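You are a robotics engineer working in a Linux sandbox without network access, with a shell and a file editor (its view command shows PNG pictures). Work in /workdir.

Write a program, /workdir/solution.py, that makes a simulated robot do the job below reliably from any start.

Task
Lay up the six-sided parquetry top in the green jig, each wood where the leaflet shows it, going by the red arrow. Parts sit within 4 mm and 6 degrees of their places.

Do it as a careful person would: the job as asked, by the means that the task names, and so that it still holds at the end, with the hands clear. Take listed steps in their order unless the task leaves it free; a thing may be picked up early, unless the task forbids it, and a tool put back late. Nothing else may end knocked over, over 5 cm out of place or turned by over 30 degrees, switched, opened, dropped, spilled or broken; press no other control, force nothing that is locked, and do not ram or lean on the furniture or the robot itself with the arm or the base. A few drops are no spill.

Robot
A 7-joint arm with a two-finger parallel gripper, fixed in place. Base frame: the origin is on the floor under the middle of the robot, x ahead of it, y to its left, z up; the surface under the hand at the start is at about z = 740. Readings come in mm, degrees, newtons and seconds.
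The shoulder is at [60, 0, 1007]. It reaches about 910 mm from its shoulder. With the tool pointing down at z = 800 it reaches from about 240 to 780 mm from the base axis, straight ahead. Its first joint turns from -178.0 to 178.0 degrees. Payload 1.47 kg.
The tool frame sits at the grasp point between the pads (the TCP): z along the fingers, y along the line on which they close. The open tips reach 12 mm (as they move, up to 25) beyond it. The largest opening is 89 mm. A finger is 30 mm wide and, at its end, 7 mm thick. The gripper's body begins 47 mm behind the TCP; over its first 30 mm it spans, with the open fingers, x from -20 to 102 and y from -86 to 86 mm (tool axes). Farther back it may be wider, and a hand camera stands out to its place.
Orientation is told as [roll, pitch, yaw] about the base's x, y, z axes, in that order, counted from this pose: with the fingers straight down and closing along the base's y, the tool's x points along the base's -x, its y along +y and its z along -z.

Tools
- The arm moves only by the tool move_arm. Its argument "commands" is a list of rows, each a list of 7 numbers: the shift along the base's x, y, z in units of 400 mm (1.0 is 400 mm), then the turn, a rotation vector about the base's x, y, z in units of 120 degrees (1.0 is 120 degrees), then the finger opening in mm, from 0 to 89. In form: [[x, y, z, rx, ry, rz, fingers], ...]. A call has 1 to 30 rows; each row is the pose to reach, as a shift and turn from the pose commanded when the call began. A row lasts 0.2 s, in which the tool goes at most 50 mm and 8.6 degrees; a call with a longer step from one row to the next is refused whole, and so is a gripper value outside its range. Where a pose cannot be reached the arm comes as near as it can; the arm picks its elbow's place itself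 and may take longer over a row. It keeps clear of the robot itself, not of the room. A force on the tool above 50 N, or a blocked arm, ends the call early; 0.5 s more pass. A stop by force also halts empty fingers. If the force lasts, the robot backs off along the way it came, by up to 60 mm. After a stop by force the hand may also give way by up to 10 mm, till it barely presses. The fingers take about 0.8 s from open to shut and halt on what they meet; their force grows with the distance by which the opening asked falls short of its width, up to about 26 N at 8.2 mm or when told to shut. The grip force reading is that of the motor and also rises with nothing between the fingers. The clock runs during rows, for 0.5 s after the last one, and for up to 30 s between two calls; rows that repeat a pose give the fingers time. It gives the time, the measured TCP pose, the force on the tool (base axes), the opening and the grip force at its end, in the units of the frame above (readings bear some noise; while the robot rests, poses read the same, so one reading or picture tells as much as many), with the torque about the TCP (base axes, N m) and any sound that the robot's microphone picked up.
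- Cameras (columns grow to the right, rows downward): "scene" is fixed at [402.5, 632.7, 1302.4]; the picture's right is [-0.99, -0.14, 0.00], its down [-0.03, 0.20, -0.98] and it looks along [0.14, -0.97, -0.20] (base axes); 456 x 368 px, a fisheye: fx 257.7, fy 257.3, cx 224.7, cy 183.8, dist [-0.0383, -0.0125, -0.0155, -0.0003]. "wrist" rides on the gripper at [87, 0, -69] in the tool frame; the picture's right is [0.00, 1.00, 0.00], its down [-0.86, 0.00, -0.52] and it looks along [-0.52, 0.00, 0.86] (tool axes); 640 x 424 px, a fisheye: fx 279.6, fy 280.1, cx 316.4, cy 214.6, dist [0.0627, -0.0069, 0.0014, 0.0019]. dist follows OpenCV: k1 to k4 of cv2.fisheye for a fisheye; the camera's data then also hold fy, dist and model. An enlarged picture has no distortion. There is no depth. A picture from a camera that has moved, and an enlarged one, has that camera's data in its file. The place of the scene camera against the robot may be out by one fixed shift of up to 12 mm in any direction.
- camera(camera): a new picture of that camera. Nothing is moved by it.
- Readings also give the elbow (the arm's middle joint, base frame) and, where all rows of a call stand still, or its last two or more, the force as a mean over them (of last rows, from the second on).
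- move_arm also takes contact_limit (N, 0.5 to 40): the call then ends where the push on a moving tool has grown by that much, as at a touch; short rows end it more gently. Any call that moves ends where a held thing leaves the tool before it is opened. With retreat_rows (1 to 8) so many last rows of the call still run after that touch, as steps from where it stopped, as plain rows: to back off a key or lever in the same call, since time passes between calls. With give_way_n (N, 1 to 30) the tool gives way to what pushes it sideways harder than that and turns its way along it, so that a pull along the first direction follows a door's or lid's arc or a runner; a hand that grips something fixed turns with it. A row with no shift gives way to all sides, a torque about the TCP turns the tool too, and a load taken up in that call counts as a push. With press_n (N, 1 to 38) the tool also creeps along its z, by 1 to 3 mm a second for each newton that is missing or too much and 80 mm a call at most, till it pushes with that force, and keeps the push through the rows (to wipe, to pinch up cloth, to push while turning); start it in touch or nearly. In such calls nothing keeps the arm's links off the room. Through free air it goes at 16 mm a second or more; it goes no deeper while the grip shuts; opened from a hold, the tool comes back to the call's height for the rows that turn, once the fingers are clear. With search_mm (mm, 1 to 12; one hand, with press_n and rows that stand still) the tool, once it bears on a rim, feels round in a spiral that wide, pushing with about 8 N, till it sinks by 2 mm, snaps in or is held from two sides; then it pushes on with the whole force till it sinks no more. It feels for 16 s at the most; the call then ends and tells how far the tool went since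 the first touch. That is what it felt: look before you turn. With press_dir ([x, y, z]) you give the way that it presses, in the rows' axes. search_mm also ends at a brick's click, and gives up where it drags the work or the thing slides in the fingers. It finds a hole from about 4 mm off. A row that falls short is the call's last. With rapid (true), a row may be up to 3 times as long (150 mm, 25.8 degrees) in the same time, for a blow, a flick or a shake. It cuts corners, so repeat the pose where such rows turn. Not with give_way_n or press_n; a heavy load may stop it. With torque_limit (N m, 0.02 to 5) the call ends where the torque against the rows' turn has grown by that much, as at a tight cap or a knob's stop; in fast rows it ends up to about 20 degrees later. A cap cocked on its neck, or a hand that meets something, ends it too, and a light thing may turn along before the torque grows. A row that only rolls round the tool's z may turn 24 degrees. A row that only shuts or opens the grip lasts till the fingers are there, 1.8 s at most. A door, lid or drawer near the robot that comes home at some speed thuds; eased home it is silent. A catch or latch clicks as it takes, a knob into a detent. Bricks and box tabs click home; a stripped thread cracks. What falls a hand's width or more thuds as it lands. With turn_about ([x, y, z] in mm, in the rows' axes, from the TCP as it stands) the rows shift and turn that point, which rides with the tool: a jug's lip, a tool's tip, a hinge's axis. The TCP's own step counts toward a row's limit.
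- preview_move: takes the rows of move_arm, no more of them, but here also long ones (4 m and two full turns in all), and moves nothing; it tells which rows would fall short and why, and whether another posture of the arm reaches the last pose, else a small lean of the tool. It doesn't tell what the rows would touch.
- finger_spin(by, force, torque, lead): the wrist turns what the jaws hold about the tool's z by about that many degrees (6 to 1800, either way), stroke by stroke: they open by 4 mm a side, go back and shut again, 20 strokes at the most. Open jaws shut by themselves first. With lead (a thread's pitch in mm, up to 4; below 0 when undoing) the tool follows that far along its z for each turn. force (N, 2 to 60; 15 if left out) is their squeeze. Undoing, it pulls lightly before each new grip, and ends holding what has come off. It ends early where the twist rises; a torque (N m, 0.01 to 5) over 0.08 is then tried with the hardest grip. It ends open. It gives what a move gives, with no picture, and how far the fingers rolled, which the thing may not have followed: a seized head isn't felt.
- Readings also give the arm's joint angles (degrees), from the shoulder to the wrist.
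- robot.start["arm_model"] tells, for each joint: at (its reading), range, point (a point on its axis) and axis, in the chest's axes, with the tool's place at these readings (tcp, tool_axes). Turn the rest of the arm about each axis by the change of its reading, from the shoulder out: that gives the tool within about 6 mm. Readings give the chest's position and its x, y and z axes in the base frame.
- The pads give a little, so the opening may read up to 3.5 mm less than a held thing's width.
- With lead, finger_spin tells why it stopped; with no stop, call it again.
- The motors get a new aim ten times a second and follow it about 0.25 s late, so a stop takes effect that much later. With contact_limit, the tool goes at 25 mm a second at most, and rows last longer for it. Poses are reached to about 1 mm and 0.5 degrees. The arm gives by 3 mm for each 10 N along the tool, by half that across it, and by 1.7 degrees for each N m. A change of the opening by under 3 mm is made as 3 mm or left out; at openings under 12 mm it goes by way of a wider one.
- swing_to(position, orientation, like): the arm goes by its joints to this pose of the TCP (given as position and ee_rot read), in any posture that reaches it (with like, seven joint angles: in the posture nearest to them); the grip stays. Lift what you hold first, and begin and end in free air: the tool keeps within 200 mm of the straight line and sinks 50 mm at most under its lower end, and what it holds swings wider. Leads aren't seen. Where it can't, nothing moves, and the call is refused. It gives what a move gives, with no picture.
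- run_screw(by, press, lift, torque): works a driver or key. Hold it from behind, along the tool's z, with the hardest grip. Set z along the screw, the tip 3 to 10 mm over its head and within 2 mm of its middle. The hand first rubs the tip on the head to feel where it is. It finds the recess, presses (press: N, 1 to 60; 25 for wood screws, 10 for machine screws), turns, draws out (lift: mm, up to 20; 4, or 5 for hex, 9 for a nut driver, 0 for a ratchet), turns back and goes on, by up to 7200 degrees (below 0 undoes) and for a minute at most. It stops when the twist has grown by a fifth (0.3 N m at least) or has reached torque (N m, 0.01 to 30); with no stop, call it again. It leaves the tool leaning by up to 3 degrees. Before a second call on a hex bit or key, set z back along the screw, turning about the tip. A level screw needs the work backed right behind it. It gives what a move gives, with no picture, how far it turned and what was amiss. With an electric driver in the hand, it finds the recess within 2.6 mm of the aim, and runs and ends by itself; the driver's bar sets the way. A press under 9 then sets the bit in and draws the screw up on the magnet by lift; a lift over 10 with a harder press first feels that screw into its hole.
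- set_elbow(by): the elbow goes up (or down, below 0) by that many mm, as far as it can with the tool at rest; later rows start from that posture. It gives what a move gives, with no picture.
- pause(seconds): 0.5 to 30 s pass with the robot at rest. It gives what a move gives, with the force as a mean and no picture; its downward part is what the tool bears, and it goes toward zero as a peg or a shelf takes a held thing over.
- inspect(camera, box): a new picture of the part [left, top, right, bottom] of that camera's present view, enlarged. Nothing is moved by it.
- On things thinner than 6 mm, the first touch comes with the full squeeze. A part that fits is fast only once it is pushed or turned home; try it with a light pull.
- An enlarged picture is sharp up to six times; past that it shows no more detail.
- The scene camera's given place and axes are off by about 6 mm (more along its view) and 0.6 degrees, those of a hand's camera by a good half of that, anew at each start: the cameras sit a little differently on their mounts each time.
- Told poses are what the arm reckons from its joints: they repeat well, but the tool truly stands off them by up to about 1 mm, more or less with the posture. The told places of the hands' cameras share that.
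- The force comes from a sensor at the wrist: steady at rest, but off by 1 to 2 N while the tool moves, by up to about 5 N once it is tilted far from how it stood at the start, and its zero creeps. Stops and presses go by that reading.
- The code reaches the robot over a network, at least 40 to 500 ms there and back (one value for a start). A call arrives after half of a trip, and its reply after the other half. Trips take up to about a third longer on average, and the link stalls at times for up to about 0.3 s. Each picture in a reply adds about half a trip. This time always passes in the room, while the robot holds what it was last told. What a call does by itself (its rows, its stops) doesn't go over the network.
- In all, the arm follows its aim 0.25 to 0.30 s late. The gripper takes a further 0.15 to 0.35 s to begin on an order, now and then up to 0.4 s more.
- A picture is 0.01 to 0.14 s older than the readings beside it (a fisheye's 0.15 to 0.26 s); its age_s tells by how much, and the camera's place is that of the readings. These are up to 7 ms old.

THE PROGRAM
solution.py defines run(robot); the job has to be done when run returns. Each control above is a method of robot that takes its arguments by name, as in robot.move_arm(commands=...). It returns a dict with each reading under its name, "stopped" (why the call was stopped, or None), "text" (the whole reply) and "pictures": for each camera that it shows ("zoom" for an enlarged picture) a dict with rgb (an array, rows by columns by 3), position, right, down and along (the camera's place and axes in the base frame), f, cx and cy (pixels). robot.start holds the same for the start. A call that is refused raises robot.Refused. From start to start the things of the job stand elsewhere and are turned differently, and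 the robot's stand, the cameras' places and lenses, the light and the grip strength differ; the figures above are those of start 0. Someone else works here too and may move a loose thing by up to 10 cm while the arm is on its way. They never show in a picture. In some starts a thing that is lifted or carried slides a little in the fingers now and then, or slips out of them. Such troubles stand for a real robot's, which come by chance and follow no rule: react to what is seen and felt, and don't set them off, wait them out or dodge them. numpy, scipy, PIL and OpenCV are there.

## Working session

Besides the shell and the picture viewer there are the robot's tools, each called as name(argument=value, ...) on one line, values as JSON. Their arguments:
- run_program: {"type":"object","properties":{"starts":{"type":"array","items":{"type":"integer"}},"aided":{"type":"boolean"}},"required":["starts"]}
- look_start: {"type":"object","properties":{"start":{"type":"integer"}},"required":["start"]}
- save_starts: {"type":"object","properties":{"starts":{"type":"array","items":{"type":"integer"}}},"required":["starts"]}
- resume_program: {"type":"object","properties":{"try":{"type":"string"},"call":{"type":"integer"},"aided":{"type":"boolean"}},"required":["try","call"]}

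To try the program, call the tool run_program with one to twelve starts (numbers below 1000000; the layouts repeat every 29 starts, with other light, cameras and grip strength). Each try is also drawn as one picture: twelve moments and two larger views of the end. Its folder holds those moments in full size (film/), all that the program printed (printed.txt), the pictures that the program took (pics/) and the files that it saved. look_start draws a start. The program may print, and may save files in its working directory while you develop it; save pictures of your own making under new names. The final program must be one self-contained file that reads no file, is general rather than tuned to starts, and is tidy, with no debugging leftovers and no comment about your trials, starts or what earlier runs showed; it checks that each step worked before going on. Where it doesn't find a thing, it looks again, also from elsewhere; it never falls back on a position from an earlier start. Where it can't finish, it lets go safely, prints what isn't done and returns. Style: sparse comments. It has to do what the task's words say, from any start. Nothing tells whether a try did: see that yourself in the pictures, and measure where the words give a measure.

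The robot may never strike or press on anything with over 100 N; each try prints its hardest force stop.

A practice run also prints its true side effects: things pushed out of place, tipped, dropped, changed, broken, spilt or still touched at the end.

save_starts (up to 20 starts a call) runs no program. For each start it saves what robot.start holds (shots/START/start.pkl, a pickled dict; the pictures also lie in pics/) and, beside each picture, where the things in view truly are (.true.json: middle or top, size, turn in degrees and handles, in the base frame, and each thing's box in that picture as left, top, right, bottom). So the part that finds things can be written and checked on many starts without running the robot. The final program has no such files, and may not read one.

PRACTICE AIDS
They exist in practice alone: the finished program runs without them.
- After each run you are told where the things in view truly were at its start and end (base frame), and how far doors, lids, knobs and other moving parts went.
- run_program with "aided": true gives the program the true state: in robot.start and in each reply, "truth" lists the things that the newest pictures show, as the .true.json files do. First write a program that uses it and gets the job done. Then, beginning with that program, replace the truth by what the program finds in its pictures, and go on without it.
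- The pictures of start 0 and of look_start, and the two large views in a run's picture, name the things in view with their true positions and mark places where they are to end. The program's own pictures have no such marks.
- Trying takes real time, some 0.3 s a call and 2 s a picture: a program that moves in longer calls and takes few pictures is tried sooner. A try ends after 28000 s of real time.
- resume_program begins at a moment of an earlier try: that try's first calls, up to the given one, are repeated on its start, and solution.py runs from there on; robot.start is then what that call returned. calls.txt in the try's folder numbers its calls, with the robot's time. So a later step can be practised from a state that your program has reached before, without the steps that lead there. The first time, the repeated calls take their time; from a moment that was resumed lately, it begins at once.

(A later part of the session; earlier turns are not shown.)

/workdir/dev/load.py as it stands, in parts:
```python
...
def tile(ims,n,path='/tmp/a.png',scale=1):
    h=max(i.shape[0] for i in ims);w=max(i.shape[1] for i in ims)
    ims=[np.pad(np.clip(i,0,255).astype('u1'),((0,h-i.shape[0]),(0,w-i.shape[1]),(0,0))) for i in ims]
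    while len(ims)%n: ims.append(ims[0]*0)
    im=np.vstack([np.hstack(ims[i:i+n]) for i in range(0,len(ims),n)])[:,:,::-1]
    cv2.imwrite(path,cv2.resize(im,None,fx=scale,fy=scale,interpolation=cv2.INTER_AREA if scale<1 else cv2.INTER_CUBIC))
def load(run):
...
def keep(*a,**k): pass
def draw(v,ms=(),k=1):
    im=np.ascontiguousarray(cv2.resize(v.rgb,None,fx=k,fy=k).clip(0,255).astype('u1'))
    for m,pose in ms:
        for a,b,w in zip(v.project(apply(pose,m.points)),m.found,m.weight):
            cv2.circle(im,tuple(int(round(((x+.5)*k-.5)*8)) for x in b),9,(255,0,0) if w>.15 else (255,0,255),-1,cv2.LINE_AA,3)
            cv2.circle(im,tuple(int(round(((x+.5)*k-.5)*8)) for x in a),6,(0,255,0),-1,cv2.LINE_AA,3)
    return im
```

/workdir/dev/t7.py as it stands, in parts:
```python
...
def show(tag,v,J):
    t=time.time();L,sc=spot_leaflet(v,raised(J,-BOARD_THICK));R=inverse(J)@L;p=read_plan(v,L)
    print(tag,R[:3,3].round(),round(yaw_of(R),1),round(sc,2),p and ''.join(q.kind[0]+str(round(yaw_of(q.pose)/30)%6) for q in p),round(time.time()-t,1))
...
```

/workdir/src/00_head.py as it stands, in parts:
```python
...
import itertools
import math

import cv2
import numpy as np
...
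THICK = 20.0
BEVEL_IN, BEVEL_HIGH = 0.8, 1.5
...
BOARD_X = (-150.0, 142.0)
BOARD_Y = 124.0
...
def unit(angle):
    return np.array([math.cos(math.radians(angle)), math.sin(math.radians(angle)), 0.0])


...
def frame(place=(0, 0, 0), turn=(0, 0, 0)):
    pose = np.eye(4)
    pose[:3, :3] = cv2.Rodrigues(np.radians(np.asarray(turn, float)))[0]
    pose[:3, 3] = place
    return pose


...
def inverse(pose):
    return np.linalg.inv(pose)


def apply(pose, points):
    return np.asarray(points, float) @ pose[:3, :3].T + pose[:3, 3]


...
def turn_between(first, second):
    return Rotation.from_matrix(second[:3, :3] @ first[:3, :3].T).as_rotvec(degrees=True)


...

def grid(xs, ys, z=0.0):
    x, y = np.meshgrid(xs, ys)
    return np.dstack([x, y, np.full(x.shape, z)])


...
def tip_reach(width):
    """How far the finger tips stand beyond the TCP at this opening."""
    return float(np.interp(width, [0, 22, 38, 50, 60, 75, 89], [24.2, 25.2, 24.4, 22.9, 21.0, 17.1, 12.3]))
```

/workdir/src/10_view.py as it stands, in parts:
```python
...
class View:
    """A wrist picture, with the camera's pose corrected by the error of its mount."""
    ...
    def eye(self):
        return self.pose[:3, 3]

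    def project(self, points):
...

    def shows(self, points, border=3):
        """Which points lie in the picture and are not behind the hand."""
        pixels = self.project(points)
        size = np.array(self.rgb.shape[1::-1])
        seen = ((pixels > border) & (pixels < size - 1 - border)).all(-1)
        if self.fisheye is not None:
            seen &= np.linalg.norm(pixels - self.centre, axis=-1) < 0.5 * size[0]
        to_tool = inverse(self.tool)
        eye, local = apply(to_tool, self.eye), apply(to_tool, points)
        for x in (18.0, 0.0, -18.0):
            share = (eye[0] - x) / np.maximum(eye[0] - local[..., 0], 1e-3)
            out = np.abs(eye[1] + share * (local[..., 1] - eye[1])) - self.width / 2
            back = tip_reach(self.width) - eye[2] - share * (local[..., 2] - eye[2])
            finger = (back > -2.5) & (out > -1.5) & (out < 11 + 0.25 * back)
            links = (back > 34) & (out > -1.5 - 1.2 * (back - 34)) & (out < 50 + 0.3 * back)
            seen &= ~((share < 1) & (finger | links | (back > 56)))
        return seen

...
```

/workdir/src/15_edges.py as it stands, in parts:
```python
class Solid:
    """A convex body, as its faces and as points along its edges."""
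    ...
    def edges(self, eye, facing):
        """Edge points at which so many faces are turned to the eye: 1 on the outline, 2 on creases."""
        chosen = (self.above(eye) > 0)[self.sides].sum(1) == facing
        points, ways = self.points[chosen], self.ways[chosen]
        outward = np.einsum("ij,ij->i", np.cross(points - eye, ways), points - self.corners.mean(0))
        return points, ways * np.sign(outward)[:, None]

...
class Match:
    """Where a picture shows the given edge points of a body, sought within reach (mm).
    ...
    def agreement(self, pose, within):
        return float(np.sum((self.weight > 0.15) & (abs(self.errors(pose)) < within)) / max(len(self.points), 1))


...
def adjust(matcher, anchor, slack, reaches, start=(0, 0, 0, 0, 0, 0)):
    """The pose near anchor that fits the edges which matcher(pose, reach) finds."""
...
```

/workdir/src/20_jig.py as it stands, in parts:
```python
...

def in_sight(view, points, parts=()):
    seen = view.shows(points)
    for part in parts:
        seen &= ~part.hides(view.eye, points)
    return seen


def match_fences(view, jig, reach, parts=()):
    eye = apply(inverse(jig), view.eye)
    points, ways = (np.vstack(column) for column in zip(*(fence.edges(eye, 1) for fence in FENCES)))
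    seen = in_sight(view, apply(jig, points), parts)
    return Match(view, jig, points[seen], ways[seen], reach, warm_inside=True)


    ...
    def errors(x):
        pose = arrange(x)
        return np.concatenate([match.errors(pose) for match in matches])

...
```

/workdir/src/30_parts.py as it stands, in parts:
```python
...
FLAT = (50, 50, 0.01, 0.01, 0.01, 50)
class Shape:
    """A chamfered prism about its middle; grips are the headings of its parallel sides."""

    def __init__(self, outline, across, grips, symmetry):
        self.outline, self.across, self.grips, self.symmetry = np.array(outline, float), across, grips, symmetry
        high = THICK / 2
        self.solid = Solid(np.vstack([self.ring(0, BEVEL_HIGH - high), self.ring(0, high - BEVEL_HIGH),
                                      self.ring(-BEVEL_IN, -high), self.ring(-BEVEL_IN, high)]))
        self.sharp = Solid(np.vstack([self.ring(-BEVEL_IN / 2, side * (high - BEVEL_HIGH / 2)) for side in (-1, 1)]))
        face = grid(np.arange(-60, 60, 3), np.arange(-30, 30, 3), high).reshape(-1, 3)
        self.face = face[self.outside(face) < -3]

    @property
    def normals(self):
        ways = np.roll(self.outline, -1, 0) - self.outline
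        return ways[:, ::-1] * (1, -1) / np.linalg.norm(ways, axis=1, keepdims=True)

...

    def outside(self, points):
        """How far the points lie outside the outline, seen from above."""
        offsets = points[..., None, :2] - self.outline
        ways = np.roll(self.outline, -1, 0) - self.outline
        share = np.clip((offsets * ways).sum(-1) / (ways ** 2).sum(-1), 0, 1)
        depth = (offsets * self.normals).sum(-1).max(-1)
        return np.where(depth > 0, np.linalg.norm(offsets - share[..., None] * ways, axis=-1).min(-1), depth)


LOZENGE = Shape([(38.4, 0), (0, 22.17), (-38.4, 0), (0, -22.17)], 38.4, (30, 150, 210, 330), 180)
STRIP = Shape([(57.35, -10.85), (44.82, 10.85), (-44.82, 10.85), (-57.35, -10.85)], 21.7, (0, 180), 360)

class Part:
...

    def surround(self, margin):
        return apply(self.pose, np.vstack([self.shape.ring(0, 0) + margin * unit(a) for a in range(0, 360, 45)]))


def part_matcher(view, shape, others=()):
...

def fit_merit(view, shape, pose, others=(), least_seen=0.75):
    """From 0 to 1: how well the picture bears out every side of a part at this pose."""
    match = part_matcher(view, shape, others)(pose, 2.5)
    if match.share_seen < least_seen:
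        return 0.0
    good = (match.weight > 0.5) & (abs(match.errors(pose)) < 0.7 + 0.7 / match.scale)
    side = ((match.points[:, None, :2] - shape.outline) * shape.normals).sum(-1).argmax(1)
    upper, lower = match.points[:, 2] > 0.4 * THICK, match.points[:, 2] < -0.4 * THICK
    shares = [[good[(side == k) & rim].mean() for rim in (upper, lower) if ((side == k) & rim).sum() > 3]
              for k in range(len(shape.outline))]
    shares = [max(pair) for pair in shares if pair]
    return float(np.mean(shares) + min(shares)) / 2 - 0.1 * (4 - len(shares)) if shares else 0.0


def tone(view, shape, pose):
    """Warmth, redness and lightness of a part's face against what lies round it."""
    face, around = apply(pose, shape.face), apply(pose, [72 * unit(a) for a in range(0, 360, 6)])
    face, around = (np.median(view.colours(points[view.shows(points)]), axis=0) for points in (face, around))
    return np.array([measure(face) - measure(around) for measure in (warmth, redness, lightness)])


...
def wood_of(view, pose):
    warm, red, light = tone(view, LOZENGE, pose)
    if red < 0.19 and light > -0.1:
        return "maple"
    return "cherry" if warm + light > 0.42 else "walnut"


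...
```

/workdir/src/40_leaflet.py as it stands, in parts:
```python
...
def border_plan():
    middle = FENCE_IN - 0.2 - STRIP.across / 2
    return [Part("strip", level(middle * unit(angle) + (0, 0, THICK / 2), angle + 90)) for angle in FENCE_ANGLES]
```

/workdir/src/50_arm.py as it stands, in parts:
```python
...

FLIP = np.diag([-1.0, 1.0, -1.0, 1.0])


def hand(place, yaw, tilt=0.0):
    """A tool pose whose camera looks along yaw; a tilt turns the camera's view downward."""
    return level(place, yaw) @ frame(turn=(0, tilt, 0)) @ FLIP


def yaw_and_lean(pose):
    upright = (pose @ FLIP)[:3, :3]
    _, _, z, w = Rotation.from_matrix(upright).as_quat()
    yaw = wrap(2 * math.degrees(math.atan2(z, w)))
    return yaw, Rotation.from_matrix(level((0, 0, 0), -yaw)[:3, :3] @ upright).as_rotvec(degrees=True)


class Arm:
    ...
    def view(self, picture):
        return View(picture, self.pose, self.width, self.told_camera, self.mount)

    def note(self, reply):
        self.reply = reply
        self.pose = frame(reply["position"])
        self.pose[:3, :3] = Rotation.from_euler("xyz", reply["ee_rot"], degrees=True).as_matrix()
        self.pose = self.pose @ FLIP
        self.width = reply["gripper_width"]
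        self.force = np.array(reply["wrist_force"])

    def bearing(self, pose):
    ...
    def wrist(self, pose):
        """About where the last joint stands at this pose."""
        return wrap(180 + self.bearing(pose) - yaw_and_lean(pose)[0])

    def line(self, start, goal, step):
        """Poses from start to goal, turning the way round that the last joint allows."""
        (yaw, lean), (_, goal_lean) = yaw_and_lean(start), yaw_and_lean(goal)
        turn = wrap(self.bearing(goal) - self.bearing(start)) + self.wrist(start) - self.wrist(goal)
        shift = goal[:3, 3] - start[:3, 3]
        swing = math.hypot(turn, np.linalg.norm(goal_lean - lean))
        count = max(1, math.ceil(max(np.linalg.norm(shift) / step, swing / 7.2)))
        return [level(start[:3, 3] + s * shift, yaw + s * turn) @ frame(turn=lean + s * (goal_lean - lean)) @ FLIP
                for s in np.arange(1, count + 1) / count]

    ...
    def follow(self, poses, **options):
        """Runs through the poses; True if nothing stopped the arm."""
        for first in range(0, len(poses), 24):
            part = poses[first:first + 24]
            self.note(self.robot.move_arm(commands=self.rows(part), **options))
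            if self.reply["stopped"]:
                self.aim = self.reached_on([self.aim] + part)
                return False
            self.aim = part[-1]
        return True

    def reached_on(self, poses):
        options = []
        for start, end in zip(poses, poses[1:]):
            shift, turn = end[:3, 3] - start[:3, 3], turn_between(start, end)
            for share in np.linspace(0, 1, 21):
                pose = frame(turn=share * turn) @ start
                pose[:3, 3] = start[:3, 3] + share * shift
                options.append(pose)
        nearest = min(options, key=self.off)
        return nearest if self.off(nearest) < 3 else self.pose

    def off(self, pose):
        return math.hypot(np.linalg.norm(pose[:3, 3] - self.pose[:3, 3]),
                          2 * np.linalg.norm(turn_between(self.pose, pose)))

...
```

View /tmp/a.png

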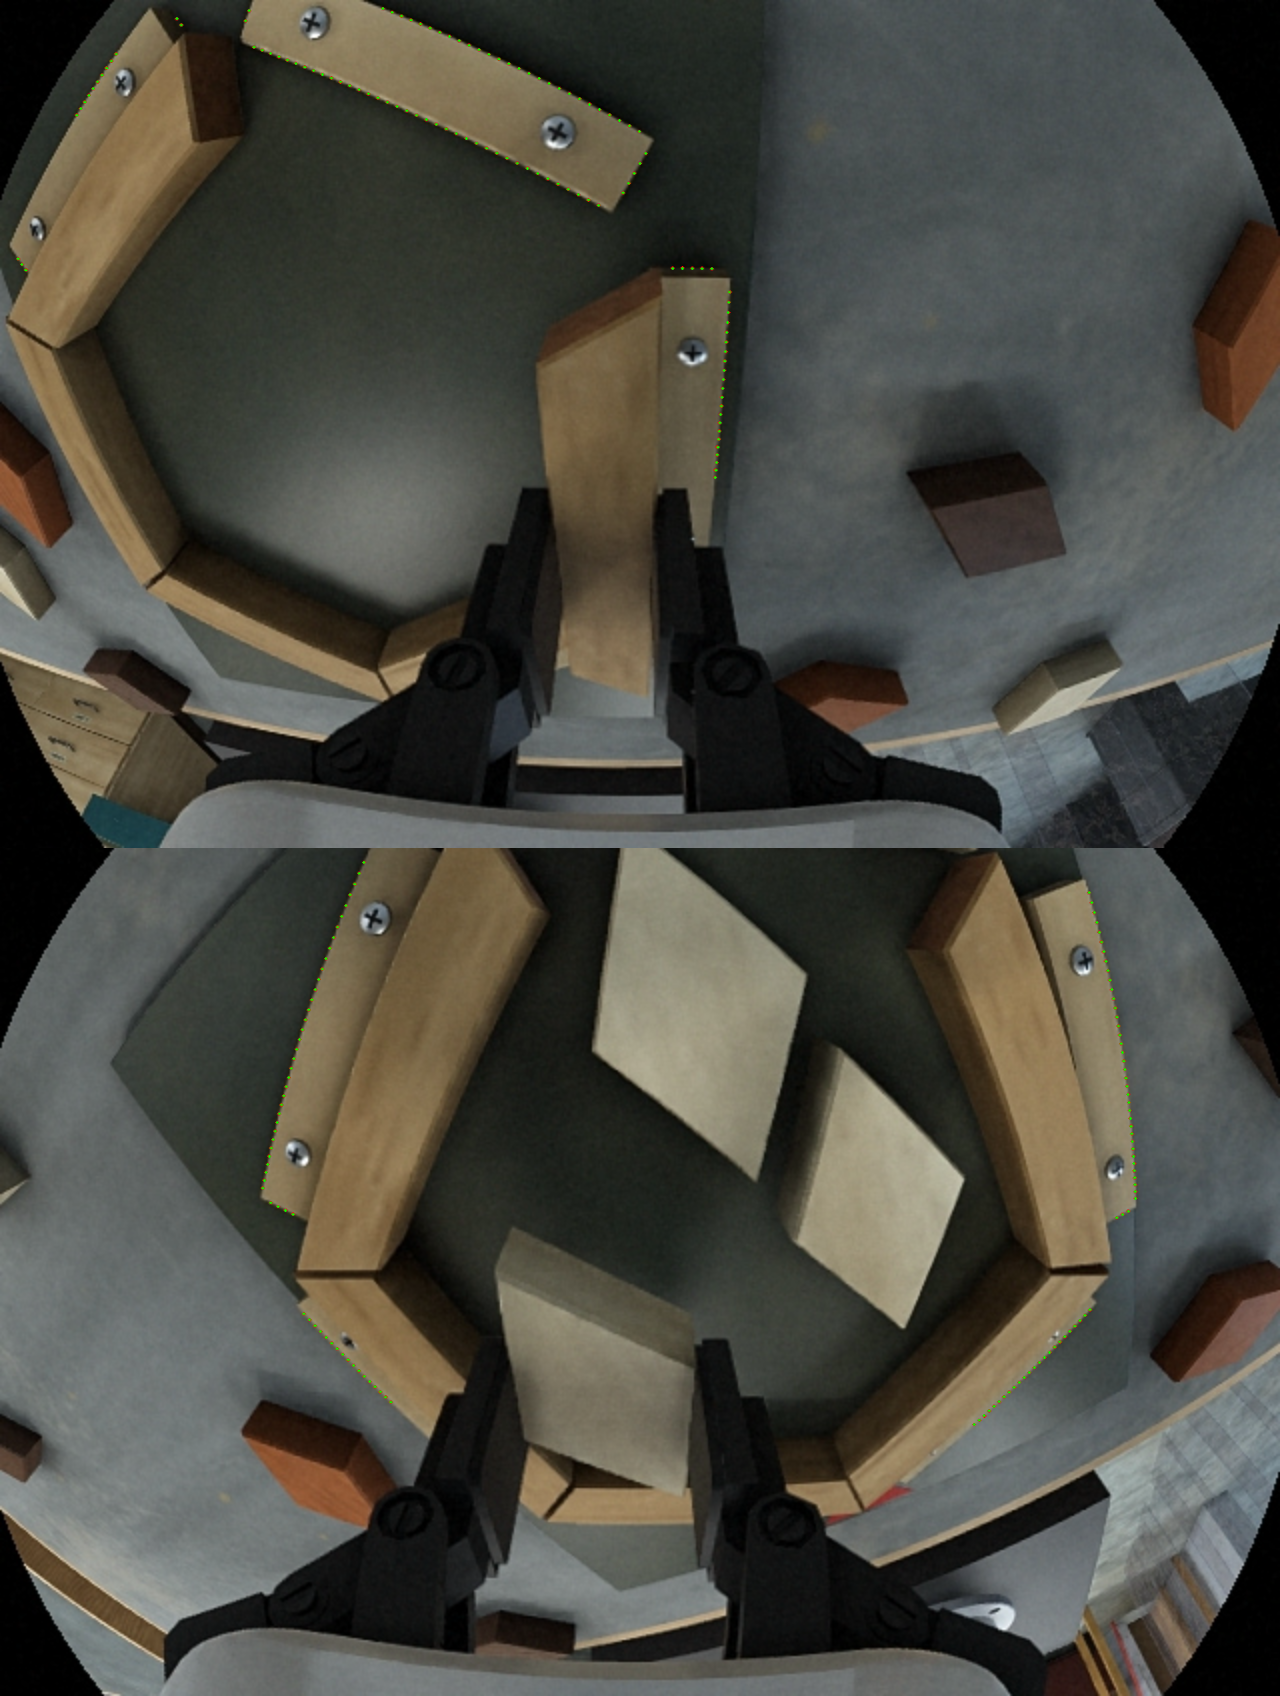

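```bash
cd /workdir && cat > dev/t12.py <<'EOF'
exec(open('/workdir/dev/load.py').read())
def six(T): return np.r_[T[:3,3],turn_between(np.eye(4),T)]
K,V=load('009_start20')
c=[k for k in K if k['tag']=='cal'][0];M=c['M'];J=c['J'];print(six(M),six(J))
for tag in ('hover','top'):
  laid=[]
  for k in K:
    if k['tag'] in('hover','top'):
        v=k['view'](M)
        if k['tag']=='top': laid.append(Part(k['kind'],k['P']))
        if k['tag']!=tag: continue
        parts=laid+[Part(k['kind'],k['P'])]
        P,m=adjust(lambda p,r:match_fences(v,p,r,parts),J,FLAT,(4,3,2,1.2))
        P2,m2=adjust(lambda p,r:match_fences(v,p,r,parts),J,(50,50,50,.01,.01,50),(4,3,2,1.2))
        R=v.tool[:3,:3]
        pic=k['view'].p
        print(k['tag'],(P-J)[:3,3]@R,(P2-J)[:3,3]@R,round(np.median(abs(m.errors(P))),2),round(np.median(abs(m2.errors(P2))),2),'told-tied',(np.array(pic['position'])-v.told[:3,3])@R,pic.get('age_s'),round(yaw_and_lean(v.tool)[0]),v.tool[:2,3])
EOF
python3 dev/t12.py
```

```text
[ 7.61  0.52 -0.63 -0.31 -0.16  0.2 ] [423.88   0.58 748.8    0.     0.    -0.57]
hover [-0.32 -0.5   0.  ] [-0.32 -0.49  0.03] 0.08 0.08 told-tied [1.19 1.33 0.17] 0.221 120 [499.7  43.4]
hover [-0.55  0.44  0.  ] [-0.55  0.44 -0.01] 0.05 0.04 told-tied [0.38 2.51 0.04] 0.207 180 [423.7  88.8]
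hover [-1.13  0.8   0.01] [-1.2   0.57 -0.24] 0.11 0.08 told-tied [-1.1   2.09  0.14] 0.208 -121 [345.   45.5]
hover [ 1.31 -0.68 -0.01] [ 1.36 -0.77  0.2 ] 0.07 0.05 told-tied [0.97 1.82 0.35] 0.2 120 [344.7 -44.4]
hover [ 1.13 -0.32 -0.01] [ 1.13 -0.32  0.01] 0.03 0.03 told-tied [0.08 2.71 0.09] 0.203 179 [421.3 -89.2]
hover [ 0.52 -0.07 -0.  ] [ 0.54 -0.08  0.08] 0.04 0.03 told-tied [-0.72  2.15  0.03] 0.197 -120 [499.6 -46.2]
hover [-0.26 -0.76  0.  ] [-1.64 -1.17 -2.06] 0.11 0.06 told-tied [1.11 2.18 0.18] 0.221 149 [490.2  -1.1]
hover [ 0.25  0.01 -0.  ] [0.3  0.01 0.06] 0.04 0.02 told-tied [-0.29  2.58  0.16] 0.195 -151 [422.4 -40. ]
hover [-0.16  0.35  0.  ] [-0.16  0.35 -0.01] 0.03 0.03 told-tied [0.9  1.9  0.12] 0.217 150 [423.9  37.7]
hover [ 0.61  0.36 -0.  ] [0.72 0.53 0.27] 0.07 0.03 told-tied [1.02 2.15 0.19] 0.209 150 [355.1  -0.3]
hover [ 0.56 -1.16 -0.  ] [-0.76 -0.55 -1.71] 0.06 0.05 told-tied [1.   2.23 0.11] 0.22 149 [456.5 -59.1]
hover [ 0.01 -0.19  0.  ] [ 0.01 -0.19  0.03] 0.04 0.04 told-tied [ 1.09  2.06 -0.22] 0.21 150 [456.8  17.9]
hover [0.48 0.09 0.  ] [0.53 0.09 0.08] 0.04 0.03 told-tied [1.17 2.19 0.37] 0.211 150 [388.7 -18.5]
hover [ 0.1   0.56 -0.  ] [ 0.1   0.53 -0.12] 0.08 0.04 told-tied [0.6  2.04 0.59] 0.22 150 [398.1  58.1]
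hover [ 0.29 -0.01  0.  ] [ 0.31 -0.02  0.07] 0.03 0.03 told-tied [-0.11  2.36  0.02] 0.224 -150 [459.5 -18.7]
hover [ 0.33  0.63 -0.01] [ 0.53  0.69 -0.27] 0.16 0.04 told-tied [0.02 2.27 0.58] 0.201 -151 [389.2 -58.6]
hover [-0.4  -0.48 -0.01] [-0.39 -0.53 -0.43] 0.13 0.04 told-tied [-0.7   2.43  1.07] 0.213 -151 [462.7  57.5]
hover [-0.32  0.42  0.  ] [-0.32  0.41  0.01] 0.05 0.05 told-tied [-0.14  2.39  0.34] 0.201 -151 [391.3  19.8]
top [-0.04 -0.76 -0.01] [-0.07 -0.73  0.31] 0.16 0.04 told-tied [1.72 1.99 0.3 ] 0.208 119 [410.5  34. ]
top [-0.13  0.23 -0.03] [-0.29  0.42  0.54] 0.24 0.03 told-tied [0.67 2.45 0.04] 0.193 179 [386.6   6.6]
top [0.29 0.81 0.07] [0.25 0.82 0.2 ] 0.08 0.03 told-tied [-0.7   1.96  0.21] 0.22 -121 [399.2 -27.7]
top [-0.27  0.18 -0.07] [-0.2   0.23  0.48] 0.18 0.03 told-tied [1.29 1.45 0.48] 0.212 120 [410.3  33.6]
top [-0.04  0.43 -0.01] [-0.04  0.41  0.39] 0.2 0.03 told-tied [0.36 2.31 0.28] 0.214 179 [386.4   5.9]
top [0.51 0.55 0.14] [ 0.55  0.48 -0.34] 0.23 0.08 told-tied [-1.02  1.74  0.16] 0.196 -120 [399.8 -28.5]
top [ 0.61 -0.42  0.16] [ 0.6  -0.42  0.22] 0.06 0.07 told-tied [0.95 2.56 0.49] 0.212 150 [395.  22.]
top [-0.46 -0.16 -0.12] [-0.5  -0.21  0.27] 0.2 0.05 told-tied [-0.18  2.58  0.2 ] 0.223 -150 [389.  -13.3]
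top [-0.4   0.52 -0.11] [-0.47  0.51  0.38] 0.27 0.05 told-tied [0.88 1.99 0.92] 0.212 150 [395.6  22. ]
top [-0.46  0.15 -0.12] [-0.53  0.12  0.34] 0.26 0.03 told-tied [1.05 2.09 0.05] 0.203 150 [395.6  22. ]
top [-0.09  0.35 -0.02] [-0.15  0.33  0.36] 0.21 0.05 told-tied [1.32 2.05 0.54] 0.207 150 [395.3  22.1]
top [0.41 0.01 0.11] [0.4  0.01 0.15] 0.04 0.03 told-tied [0.98 1.79 0.64] 0.201 150 [395.3  23.6]
top [-0.13  0.48 -0.03] [-0.17  0.46  0.22] 0.15 0.04 told-tied [1.08 1.93 0.47] 0.192 150 [398.3  22.8]
top [-0.32  0.32 -0.08] [-0.37  0.3   0.33] 0.22 0.03 told-tied [1.23 2.06 0.54] 0.203 149 [396.5  24.4]
top [-0.18  0.21 -0.05] [-0.16  0.17 -0.48] 0.24 0.06 told-tied [0.07 2.63 0.35] 0.208 -150 [388.2 -11.6]
top [0.02 0.33 0.01] [0.   0.33 0.18] 0.09 0.04 told-tied [-0.17  2.56  0.13] 0.202 -151 [389.9 -11.2]
top [-0.4   0.08 -0.1 ] [-0.44  0.05  0.26] 0.2 0.04 told-tied [0.07 2.86 0.11] 0.213 -152 [388.1 -10.4]
top [0.08 0.26 0.02] [0.07 0.25 0.09] 0.05 0.04 told-tied [-0.26  2.41  0.07] 0.222 -151 [388.6 -10.8]
```

```bash
cd /workdir && sed -n 188,198p runs/009_start20/log.txt | cut -c1-250; grep -h -A3 -i "preview" runs/00*/printed.txt | head -20 | cut -c1-400; cat > dev/t13.py <<'EOF'
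exec(open('/workdir/dev/load.py').read())
def six(T): return np.r_[T[:3,3],turn_between(np.eye(4),T)]
K,V=load('009_start20')
c=[k for k in K if k['tag']=='cal'][0];M=c['M'];J=c['J']
def fine_matcher(view,shape):
    def matcher(pose,reach):
        eye=apply(inverse(pose),view.eye)
        outline,creases=shape.solid.edges(eye,1),shape.solid.edges(eye,2)
        points,ways=(np.vstack(p) for p in zip(outline,creases))
        side=((points[:,None,:2]-shape.outline)*shape.normals).sum(-1).argmax(1)
        face=abs(points[:,2])>THICK/2-.1
        step=np.c_[BEVEL_IN*shape.normals[side],-BEVEL_HIGH*np.sign(points[:,2])]*np.where(face,1,-1)[:,None]
        twins=points+step*((abs(ways[:,2])<.5)&(points[:,2]>0)&(np.arange(len(points))>=len(outline[0])))[:,None]
        seen=view.shows(apply(pose,points))
        return Match(view,pose,points[seen],ways[seen],reach,False,twins[seen])
    return matcher
ims=[]
for k in K:
    if k['tag']!='held': continue
    v=k['view'](M);sh=Part(k['kind'],None).shape
    P,m=adjust(part_matcher(v,sh),k['P'],(5,5,5,.3,.3,5),(4,3,2))
    P,m=adjust(fine_matcher(v,sh),P,(5,)*6,(1.2,.8,.5,.4,.3))
    D=inverse(v.tool)@P@inverse(k['P'])@v.tool
    H=inverse(v.tool)@P
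    print(k['kind'],H[:3,3]-(0,0,tip_reach(sh.across)),six(D)[3:],round(m.agreement(P,.15),2),np.median(abs(m.errors(P))).round(3))
    ims.append(draw(v,[(m,P)]))
tile([ims[i] for i in (0,4,7,10,12,15)],3)
EOF
python3 dev/t13.py
```

```text
    145 inspect [173, 15, 456, 297] 
#145 LAID [-0.23, 3.4, 0.0, 0.0, -0.0, 0.83] 0.44
    146 move_arm 17  221.2 [650.0, 280.5, 825.0] [0.0, -0.5, -72.0] F [-0.2, 0.0, 0.4] T [0.0, -0.04, 0.0] w 80.0 0.0 q [0, 52, 40, 74, -34, 66, -65] 
    147 camera  
#147 PICK strip [652.4, 282.96, 750.3, -0.0, -0.0, 105.57] 1.0
    148 move_arm 1  223.2 [650.9, 281.4, 790.9] [-0.1, -0.4, -74.4] F [-0.4, 0.1, 0.1] T [-0.02, -0.06, 0.0] w 35.5 0.2 q [1, 55, 38, 75, -35, 62, -62] 
    149 move_arm 4 {'contact_limit': 4} 224.8 [650.8, 282.5, 782.6] [-0.2, -0.4, -74.4] F [-0.5, -0.1, -0.1] T [0.01, -0.07, 0.0] w 35.5 0.1 q [1, 56, 38, 75, -35, 62, -62] stopped in row 4: the force on the tool changed by as much as was asked; the 
    150 move_arm 2  226.6 [651.2, 282.4, 784.1] [0.2, -0.2, -74.4] F [0.0, 0.8, 3.1] T [0.04, -0.06, 0.0] w 0.0 22.0 q [1, 55, 38, 75, -35, 61, -62] 
#150 H0 [0.33, -1.19, -8.61, 0.2, -0.2, -0.03]
    151 move_arm 2  227.7 [651.4, 281.2, 820.5] [0.1, -0.3, -74.4] F [-0.4, -0.3, 0.4] T [0.03, -0.06, 0.01] w 0.0 22.5 q [0, 52, 39, 74, -34, 65, -63] stopped in row 2: the held thing left the tool; the commanded pose is now the measured one
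    152 move_arm 13  231.0 [499.3, -46.7, 824.4] [0.2, -0.2, -120.4] F [-0.1, 0.0, 0.2] T [-0.01, -0.02, 0.0] w 0.0 23.3 q [-42, 10, 36, 134, -9, 39, -59] 
strip [ 0.63 -0.21 -1.62] [0.07 0.51 0.28] 0.93 0.021
strip [-0.25 -0.2   1.37] [-0.11  0.73  0.45] 0.9 0.026
strip [-1.15 -0.14  1.39] [-0.51  0.58  0.33] 0.85 0.027
strip [-1.4  -0.15  0.54] [-0.18  0.67  0.32] 0.88 0.021
strip [ 1.48 -0.18  0.91] [-0.01  0.85  0.42] 0.88 0.019
strip [ 2.05 -1.24  1.8 ] [-0.44 -0.1   0.33] 0.36 0.088
maple [-1.45 -0.1  -0.15] [-0.32  0.17  0.47] 0.95 0.032
maple [ 1.56 -0.16 -0.17] [0.1  0.64 0.04] 0.89 0.016
maple [ 2.4  -0.08  0.12] [-0.16  0.41  0.37] 0.93 0.024
maple [ 1.24 -0.11 -0.73] [-0.18  0.09  0.3 ] 0.97 0.027
cherry [-1.1  -0.16  0.23] [-0.19  0.11  0.29] 0.92 0.017
cherry [ 1.33 -0.13  0.22] [-0.15  0.04  0.27] 0.96 0.017
cherry [ 1.21 -0.14 -0.36] [-0.06  0.08  0.49] 0.93 0.017
cherry [-2.98 -0.64  0.8 ] [-0.39 -0.79  1.07] 0.41 0.104
walnut [-0.17 -0.13  0.37] [-0.35  0.    0.79] 0.83 0.031
walnut [ 4.17 -0.03 -6.87] [-0.23 -0.   -3.98] 0.55 0.087
walnut [-0.21  0.34 -1.35] [-0.61  2.18 -2.25] 0.68 0.081
walnut [ 0.54 -0.13 -2.95] [0.09 1.03 0.19] 0.9 0.032
```

View /tmp/a.png

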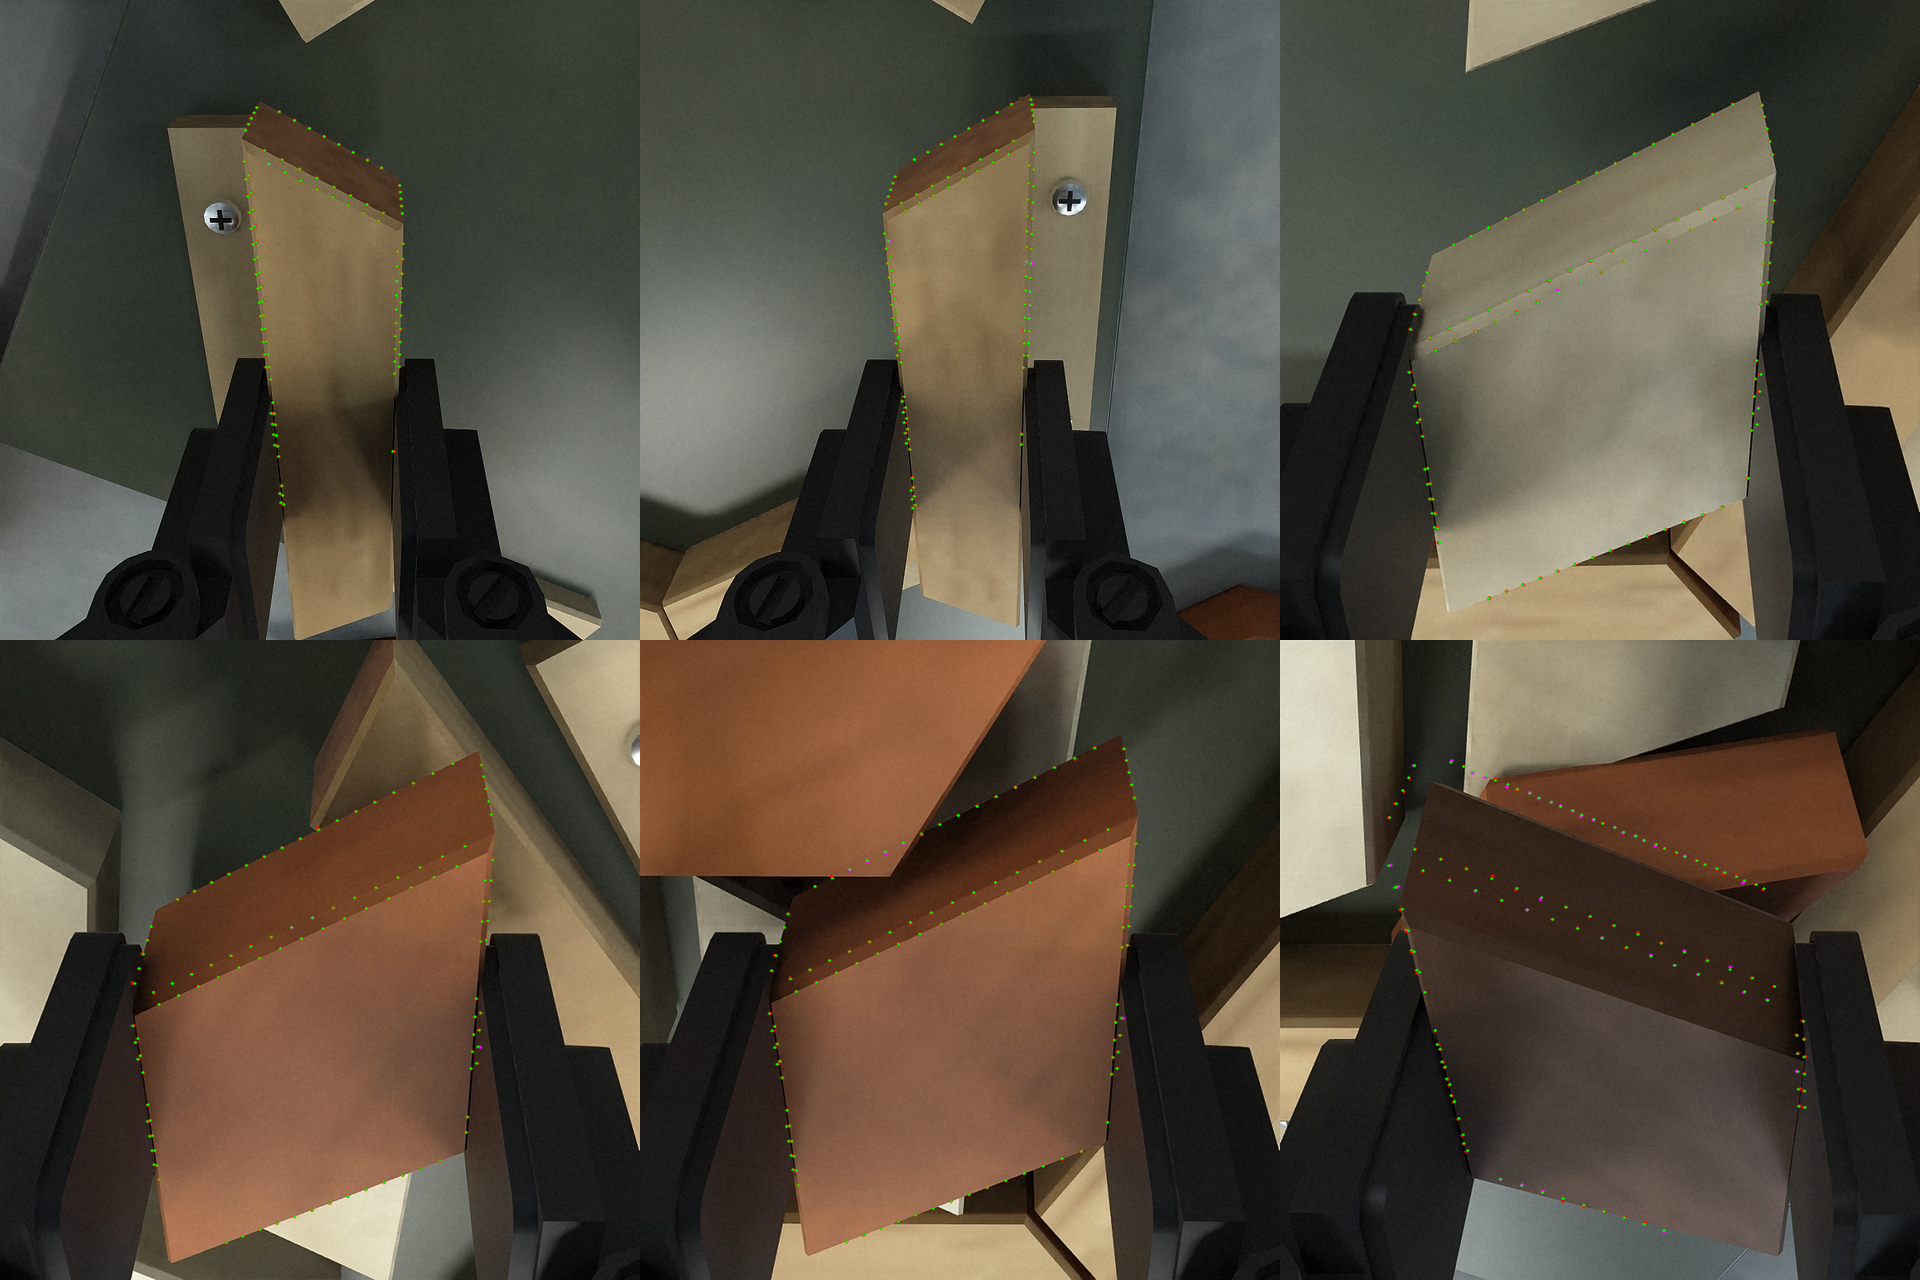

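```bash
cd /workdir && cat runs/009_start20/printed.txt | cut -c1-600 | head; cat >> dev/t13.py <<'EOF'
print()
def mk(L,a,c=.8,h=1.5):
    global BEVEL_IN,BEVEL_HIGH
    BEVEL_IN,BEVEL_HIGH=c,h
    l=L-a/3**.5
    return Shape([(L,-a/2),(l,a/2),(-l,a/2),(-L,-a/2)],a,(),0)
View.shows=lambda s,p,border=3:((s.project(p)>3)&(s.project(p)<636)).all(-1)
Hs=[k for k in K if k['tag']=='held'][:5]
for L,a,c in [(57.35,21.7,.8),(57.35,21.7,.6),(57.35,21.5,.8),(57.35,21.5,.6),(57.7,21.7,.7),(57.7,21.5,.7),(57,21.5,.7)]:
    sh=mk(L,a,c);o=[]
    for k in Hs:
        v=k['view'](M)
        P,m=adjust(part_matcher(v,sh),k['P'],(5,5,5,.3,.3,5),(4,3,2))
        P,m=adjust(fine_matcher(v,sh),P,(5,)*6,(1.2,.8,.5,.4,.3))
        H=inverse(v.tool)@P;D=inverse(v.tool)@P@inverse(k['P'])@v.tool
        o.append([H[2,3]-25.2,six(D)[4],m.agreement(P,.1),np.median(abs(m.errors(P)))*10])
    print(L,a,c,np.array(o)[:,0]+[2.8,-.11,-.21,.18,-.09],np.mean(o,0)[1:])
k=[k for k in K if k['tag']=='pre'][5]
tile([k['view'](M).rgb,cv2.imread('runs/009_start20/film/07_225s.png')[:,:,::-1]],2,scale=1.3)
EOF
python3 dev/t13.py | tail -8
```

```text
57.35 21.7 0.8 [0.74 0.97 0.73 0.65 0.6 ] [0.12 0.74 0.46]
57.35 21.7 0.6 [0.72 1.33 1.14 1.14 0.64] [0.07 0.53 0.83]
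57.35 21.5 0.8 [0.24 0.4  0.24 0.04 0.  ] [0.54 0.78 0.3 ]
57.35 21.5 0.6 [0.24 0.78 0.64 0.56 0.56] [0.43 0.62 0.55]
57.7 21.7 0.7 [1.   1.36 1.1  1.1  1.18] [0.31 0.61 0.78]
57.7 21.5 0.7 [0.64 0.95 0.55 0.6  0.58] [0.69 0.68 0.63]
57 21.5 0.7 [0.12 0.5  0.17 0.16 0.24] [0.2  0.63 0.75]
```

View /tmp/a.png

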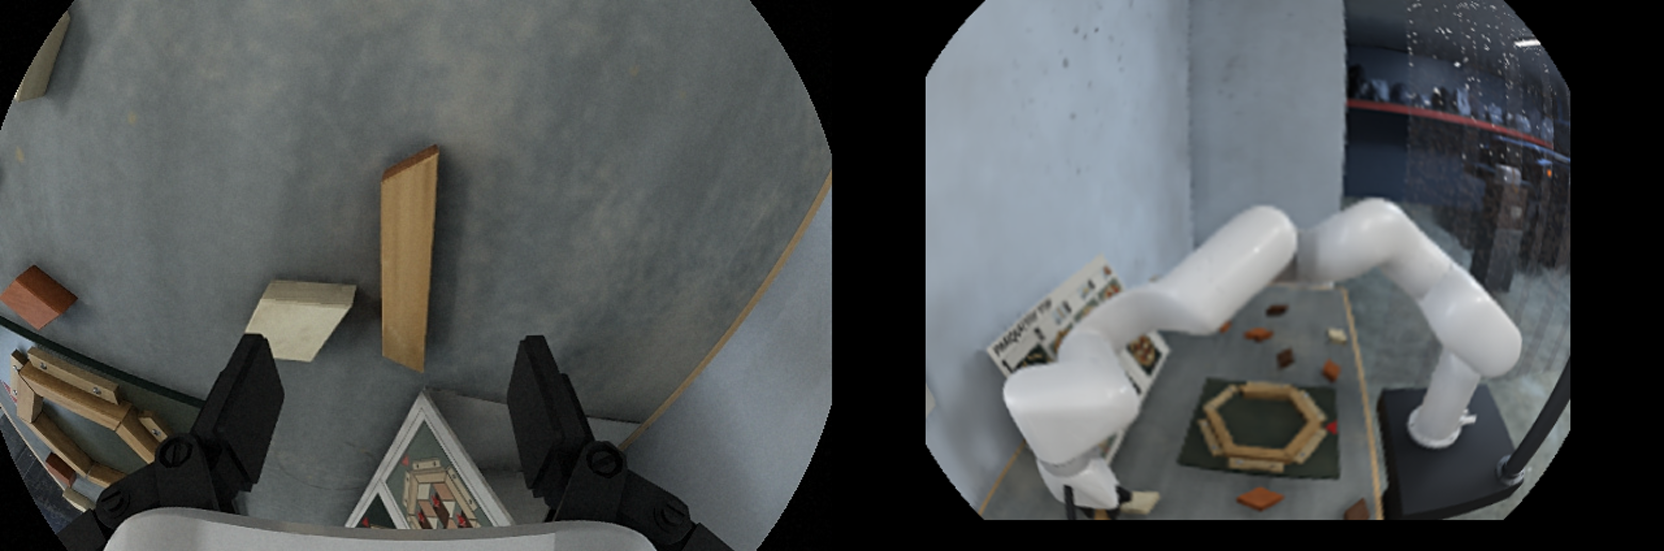

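```bash
cd /workdir && python3 - <<'EOF'
def sub(p,a,b):
    s=open(p).read();assert a in s,(p,a);open(p,'w').write(s.replace(a,b))
sub('src/00_head.py','''def grid(xs''','''def between(first, second, share):
    pose = frame(turn=share * turn_between(first, second)) @ first
    pose[:3, 3] = first[:3, 3] + share * (second[:3, 3] - first[:3, 3])
    return pose


def slant(pose):
    """The angle between a pose's z axis and the vertical."""
    return math.degrees(math.acos(min(1.0, abs(pose[2, 2]))))


def grid(xs''')
sub('src/00_head.py','import math\n','import math\nfrom collections import Counter, namedtuple\n')
sub('src/20_jig.py','''

def in_sight''','''BOARD = Solid(list(itertools.product(BOARD_X, (-BOARD_Y, BOARD_Y), (-30, -1))))


def in_sight''')
sub('src/30_parts.py','''"""A chamfered prism about its middle; grips are the headings of its parallel sides."""

    def __init__(self, outline, across, grips, symmetry):
        self.outline, self.across, self.grips, self.symmetry = np.array(outline, float), across, grips, symmetry
''','''"""A bevelled prism about its middle; a grip is the normal and the distance of two parallel faces."""

    def __init__(self, outline, across, sides, turns):
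        self.outline, self.across, self.turns = np.array(outline, float), across, turns
        self.grips = [(unit(angle), across) for angle in sides] + [(np.array([0.0, 0.0, 1.0]), THICK)]
''')
sub('src/30_parts.py','38.4, (30, 150, 210, 330), 180)','38.4, (60, 120), (0, 180))')
sub('src/30_parts.py','Shape([(57.35, -10.85), (44.82, 10.85), (-44.82, 10.85), (-57.35, -10.85)], 21.7, (0, 180), 360)','Shape([(57.35, -10.75), (44.94, 10.75), (-44.94, 10.75), (-57.35, -10.75)], 21.5, (90,), (0,))')
sub('src/30_parts.py','''    def surround(self''','''    def corners(self):
        return apply(self.pose, self.shape.solid.corners)

    def at(self, pose):
        return Part(self.kind, pose, self.merit)

    def surround(self''')
sub('src/30_parts.py','''def fit_merit(''','''def bevel_matcher(view, shape):
    """For close-ups, in which both edges of a bevel show."""
    def matcher(pose, reach):
        eye = apply(inverse(pose), view.eye)
        outline, creases = shape.solid.edges(eye, 1), shape.solid.edges(eye, 2)
        points, ways = (np.vstack(pair) for pair in zip(outline, creases))
        across = np.column_stack([BEVEL_IN * shape.normals[shape.side_of(points)], np.full(len(points), -BEVEL_HIGH)])
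        paired = (np.arange(len(points)) >= len(outline[0])) & (abs(ways[:, 2]) < 0.5) & (points[:, 2] > 0)
        twins = points + across * (paired * np.where(points[:, 2] > THICK / 2 - 0.1, 1, -1))[:, None]
        seen = view.frames(apply(pose, points))
        return Match(view, pose, points[seen], ways[seen], reach, twins=twins[seen])
    return matcher


def fit_merit(''')
sub('src/30_parts.py','''((match.points[:, None, :2] - shape.outline) * shape.normals).sum(-1).argmax(1)''','''shape.side_of(match.points)''')
sub('src/30_parts.py','''    def outside(self, points):
        """How far''','''    def side_of(self, points):
        return ((points[..., None, :2] - self.outline) * self.normals).sum(-1).argmax(-1)

    def outside(self, points):
        """How far''')
sub('src/30_parts.py','''    warm, red, light = tone(view, LOZENGE, pose)
''','''    warm, red, light = tone(view, LOZENGE, pose)
    keep("tone", P=pose, t=(warm, red, light))
''')
sub('src/10_view.py','''    def shows(self, points, border=3):
        """Which points lie in the picture and are not behind the hand."""
        pixels = self.project(points)
        size = np.array(self.rgb.shape[1::-1])
        seen = ((pixels > border) & (pixels < size - 1 - border)).all(-1)
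        if self.fisheye is not None:
            seen &= np.linalg.norm(pixels - self.centre, axis=-1) < 0.5 * size[0]
''','''    def frames(self, points):
        pixels = self.project(points)
        size = np.array(self.rgb.shape[1::-1])
        inside = ((pixels > 3) & (pixels < size - 4)).all(-1)
        if self.fisheye is not None:
            inside &= np.linalg.norm(pixels - self.centre, axis=-1) < 0.5 * size[0]
        return inside

    def shows(self, points):
        """Which points lie in the picture and are not behind the hand."""
        seen = self.frames(points)
''')
sub('src/40_leaflet.py','FENCE_IN - 0.2 - STRIP','FENCE_IN - 0.4 - STRIP')
sub('src/50_arm.py','''FLIP = np.diag([-1.0, 1.0, -1.0, 1.0])
''','''FLIP = np.diag([-1.0, 1.0, -1.0, 1.0])
WRIST_BACK, WRIST_ASIDE = 246.8, 76.0
STRETCH = (180.0, 641.0)
''')
sub('src/50_arm.py','''    def line(self''','''    def reaches(self, pose):
        x, y, z = apply(inverse(pose), self.shoulder)
        stretch = math.hypot(math.hypot(x, y) - WRIST_ASIDE, z + WRIST_BACK)
        return STRETCH[0] < stretch < STRETCH[1] and abs(self.wrist(pose)) < 160

    def line(self''')
sub('src/50_arm.py','''            self.aim = part[-1]
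        return True

    def reached_on(self, poses):
        options = []
        for start, end in zip(poses, poses[1:]):
            shift, turn = end[:3, 3] - start[:3, 3], turn_between(start, end)
            for share in np.linspace(0, 1, 21):
                pose = frame(turn=share * turn) @ start
                pose[:3, 3] = start[:3, 3] + share * shift
                options.append(pose)
        nearest = min(options, key=self.off)
''','''            if self.off(part[-1]) > 5 and self.free:
                self.aim = self.pose
                return False
            # Rows count from the commanded pose, which is never told: the readings in free air track it.
            self.aim = between(part[-1], self.pose, 0.5 * self.free)
        return True

    @property
    def free(self):
        return np.linalg.norm(self.force) < 2.5

    def reached_on(self, poses):
        nearest = min((between(start, end, share) for start, end in zip(poses, poses[1:])
                       for share in np.linspace(0, 1, 21)), key=self.off)
''')
sub('src/50_arm.py','''        self.force = np.array(reply["wrist_force"])
''','''        self.force, self.torque = np.array(reply["wrist_force"]), np.array(reply["torque"])
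''')
sub('src/50_arm.py','range(0, len(poses), 24)','range(0, len(poses), 30)')
sub('src/50_arm.py','first + 24','first + 30')
EOF
grep -n "rows\b" src/50_arm.py
```

```text
70:    def rows(self, poses):
78:            self.note(self.robot.move_arm(commands=self.rows(part), **options))
```

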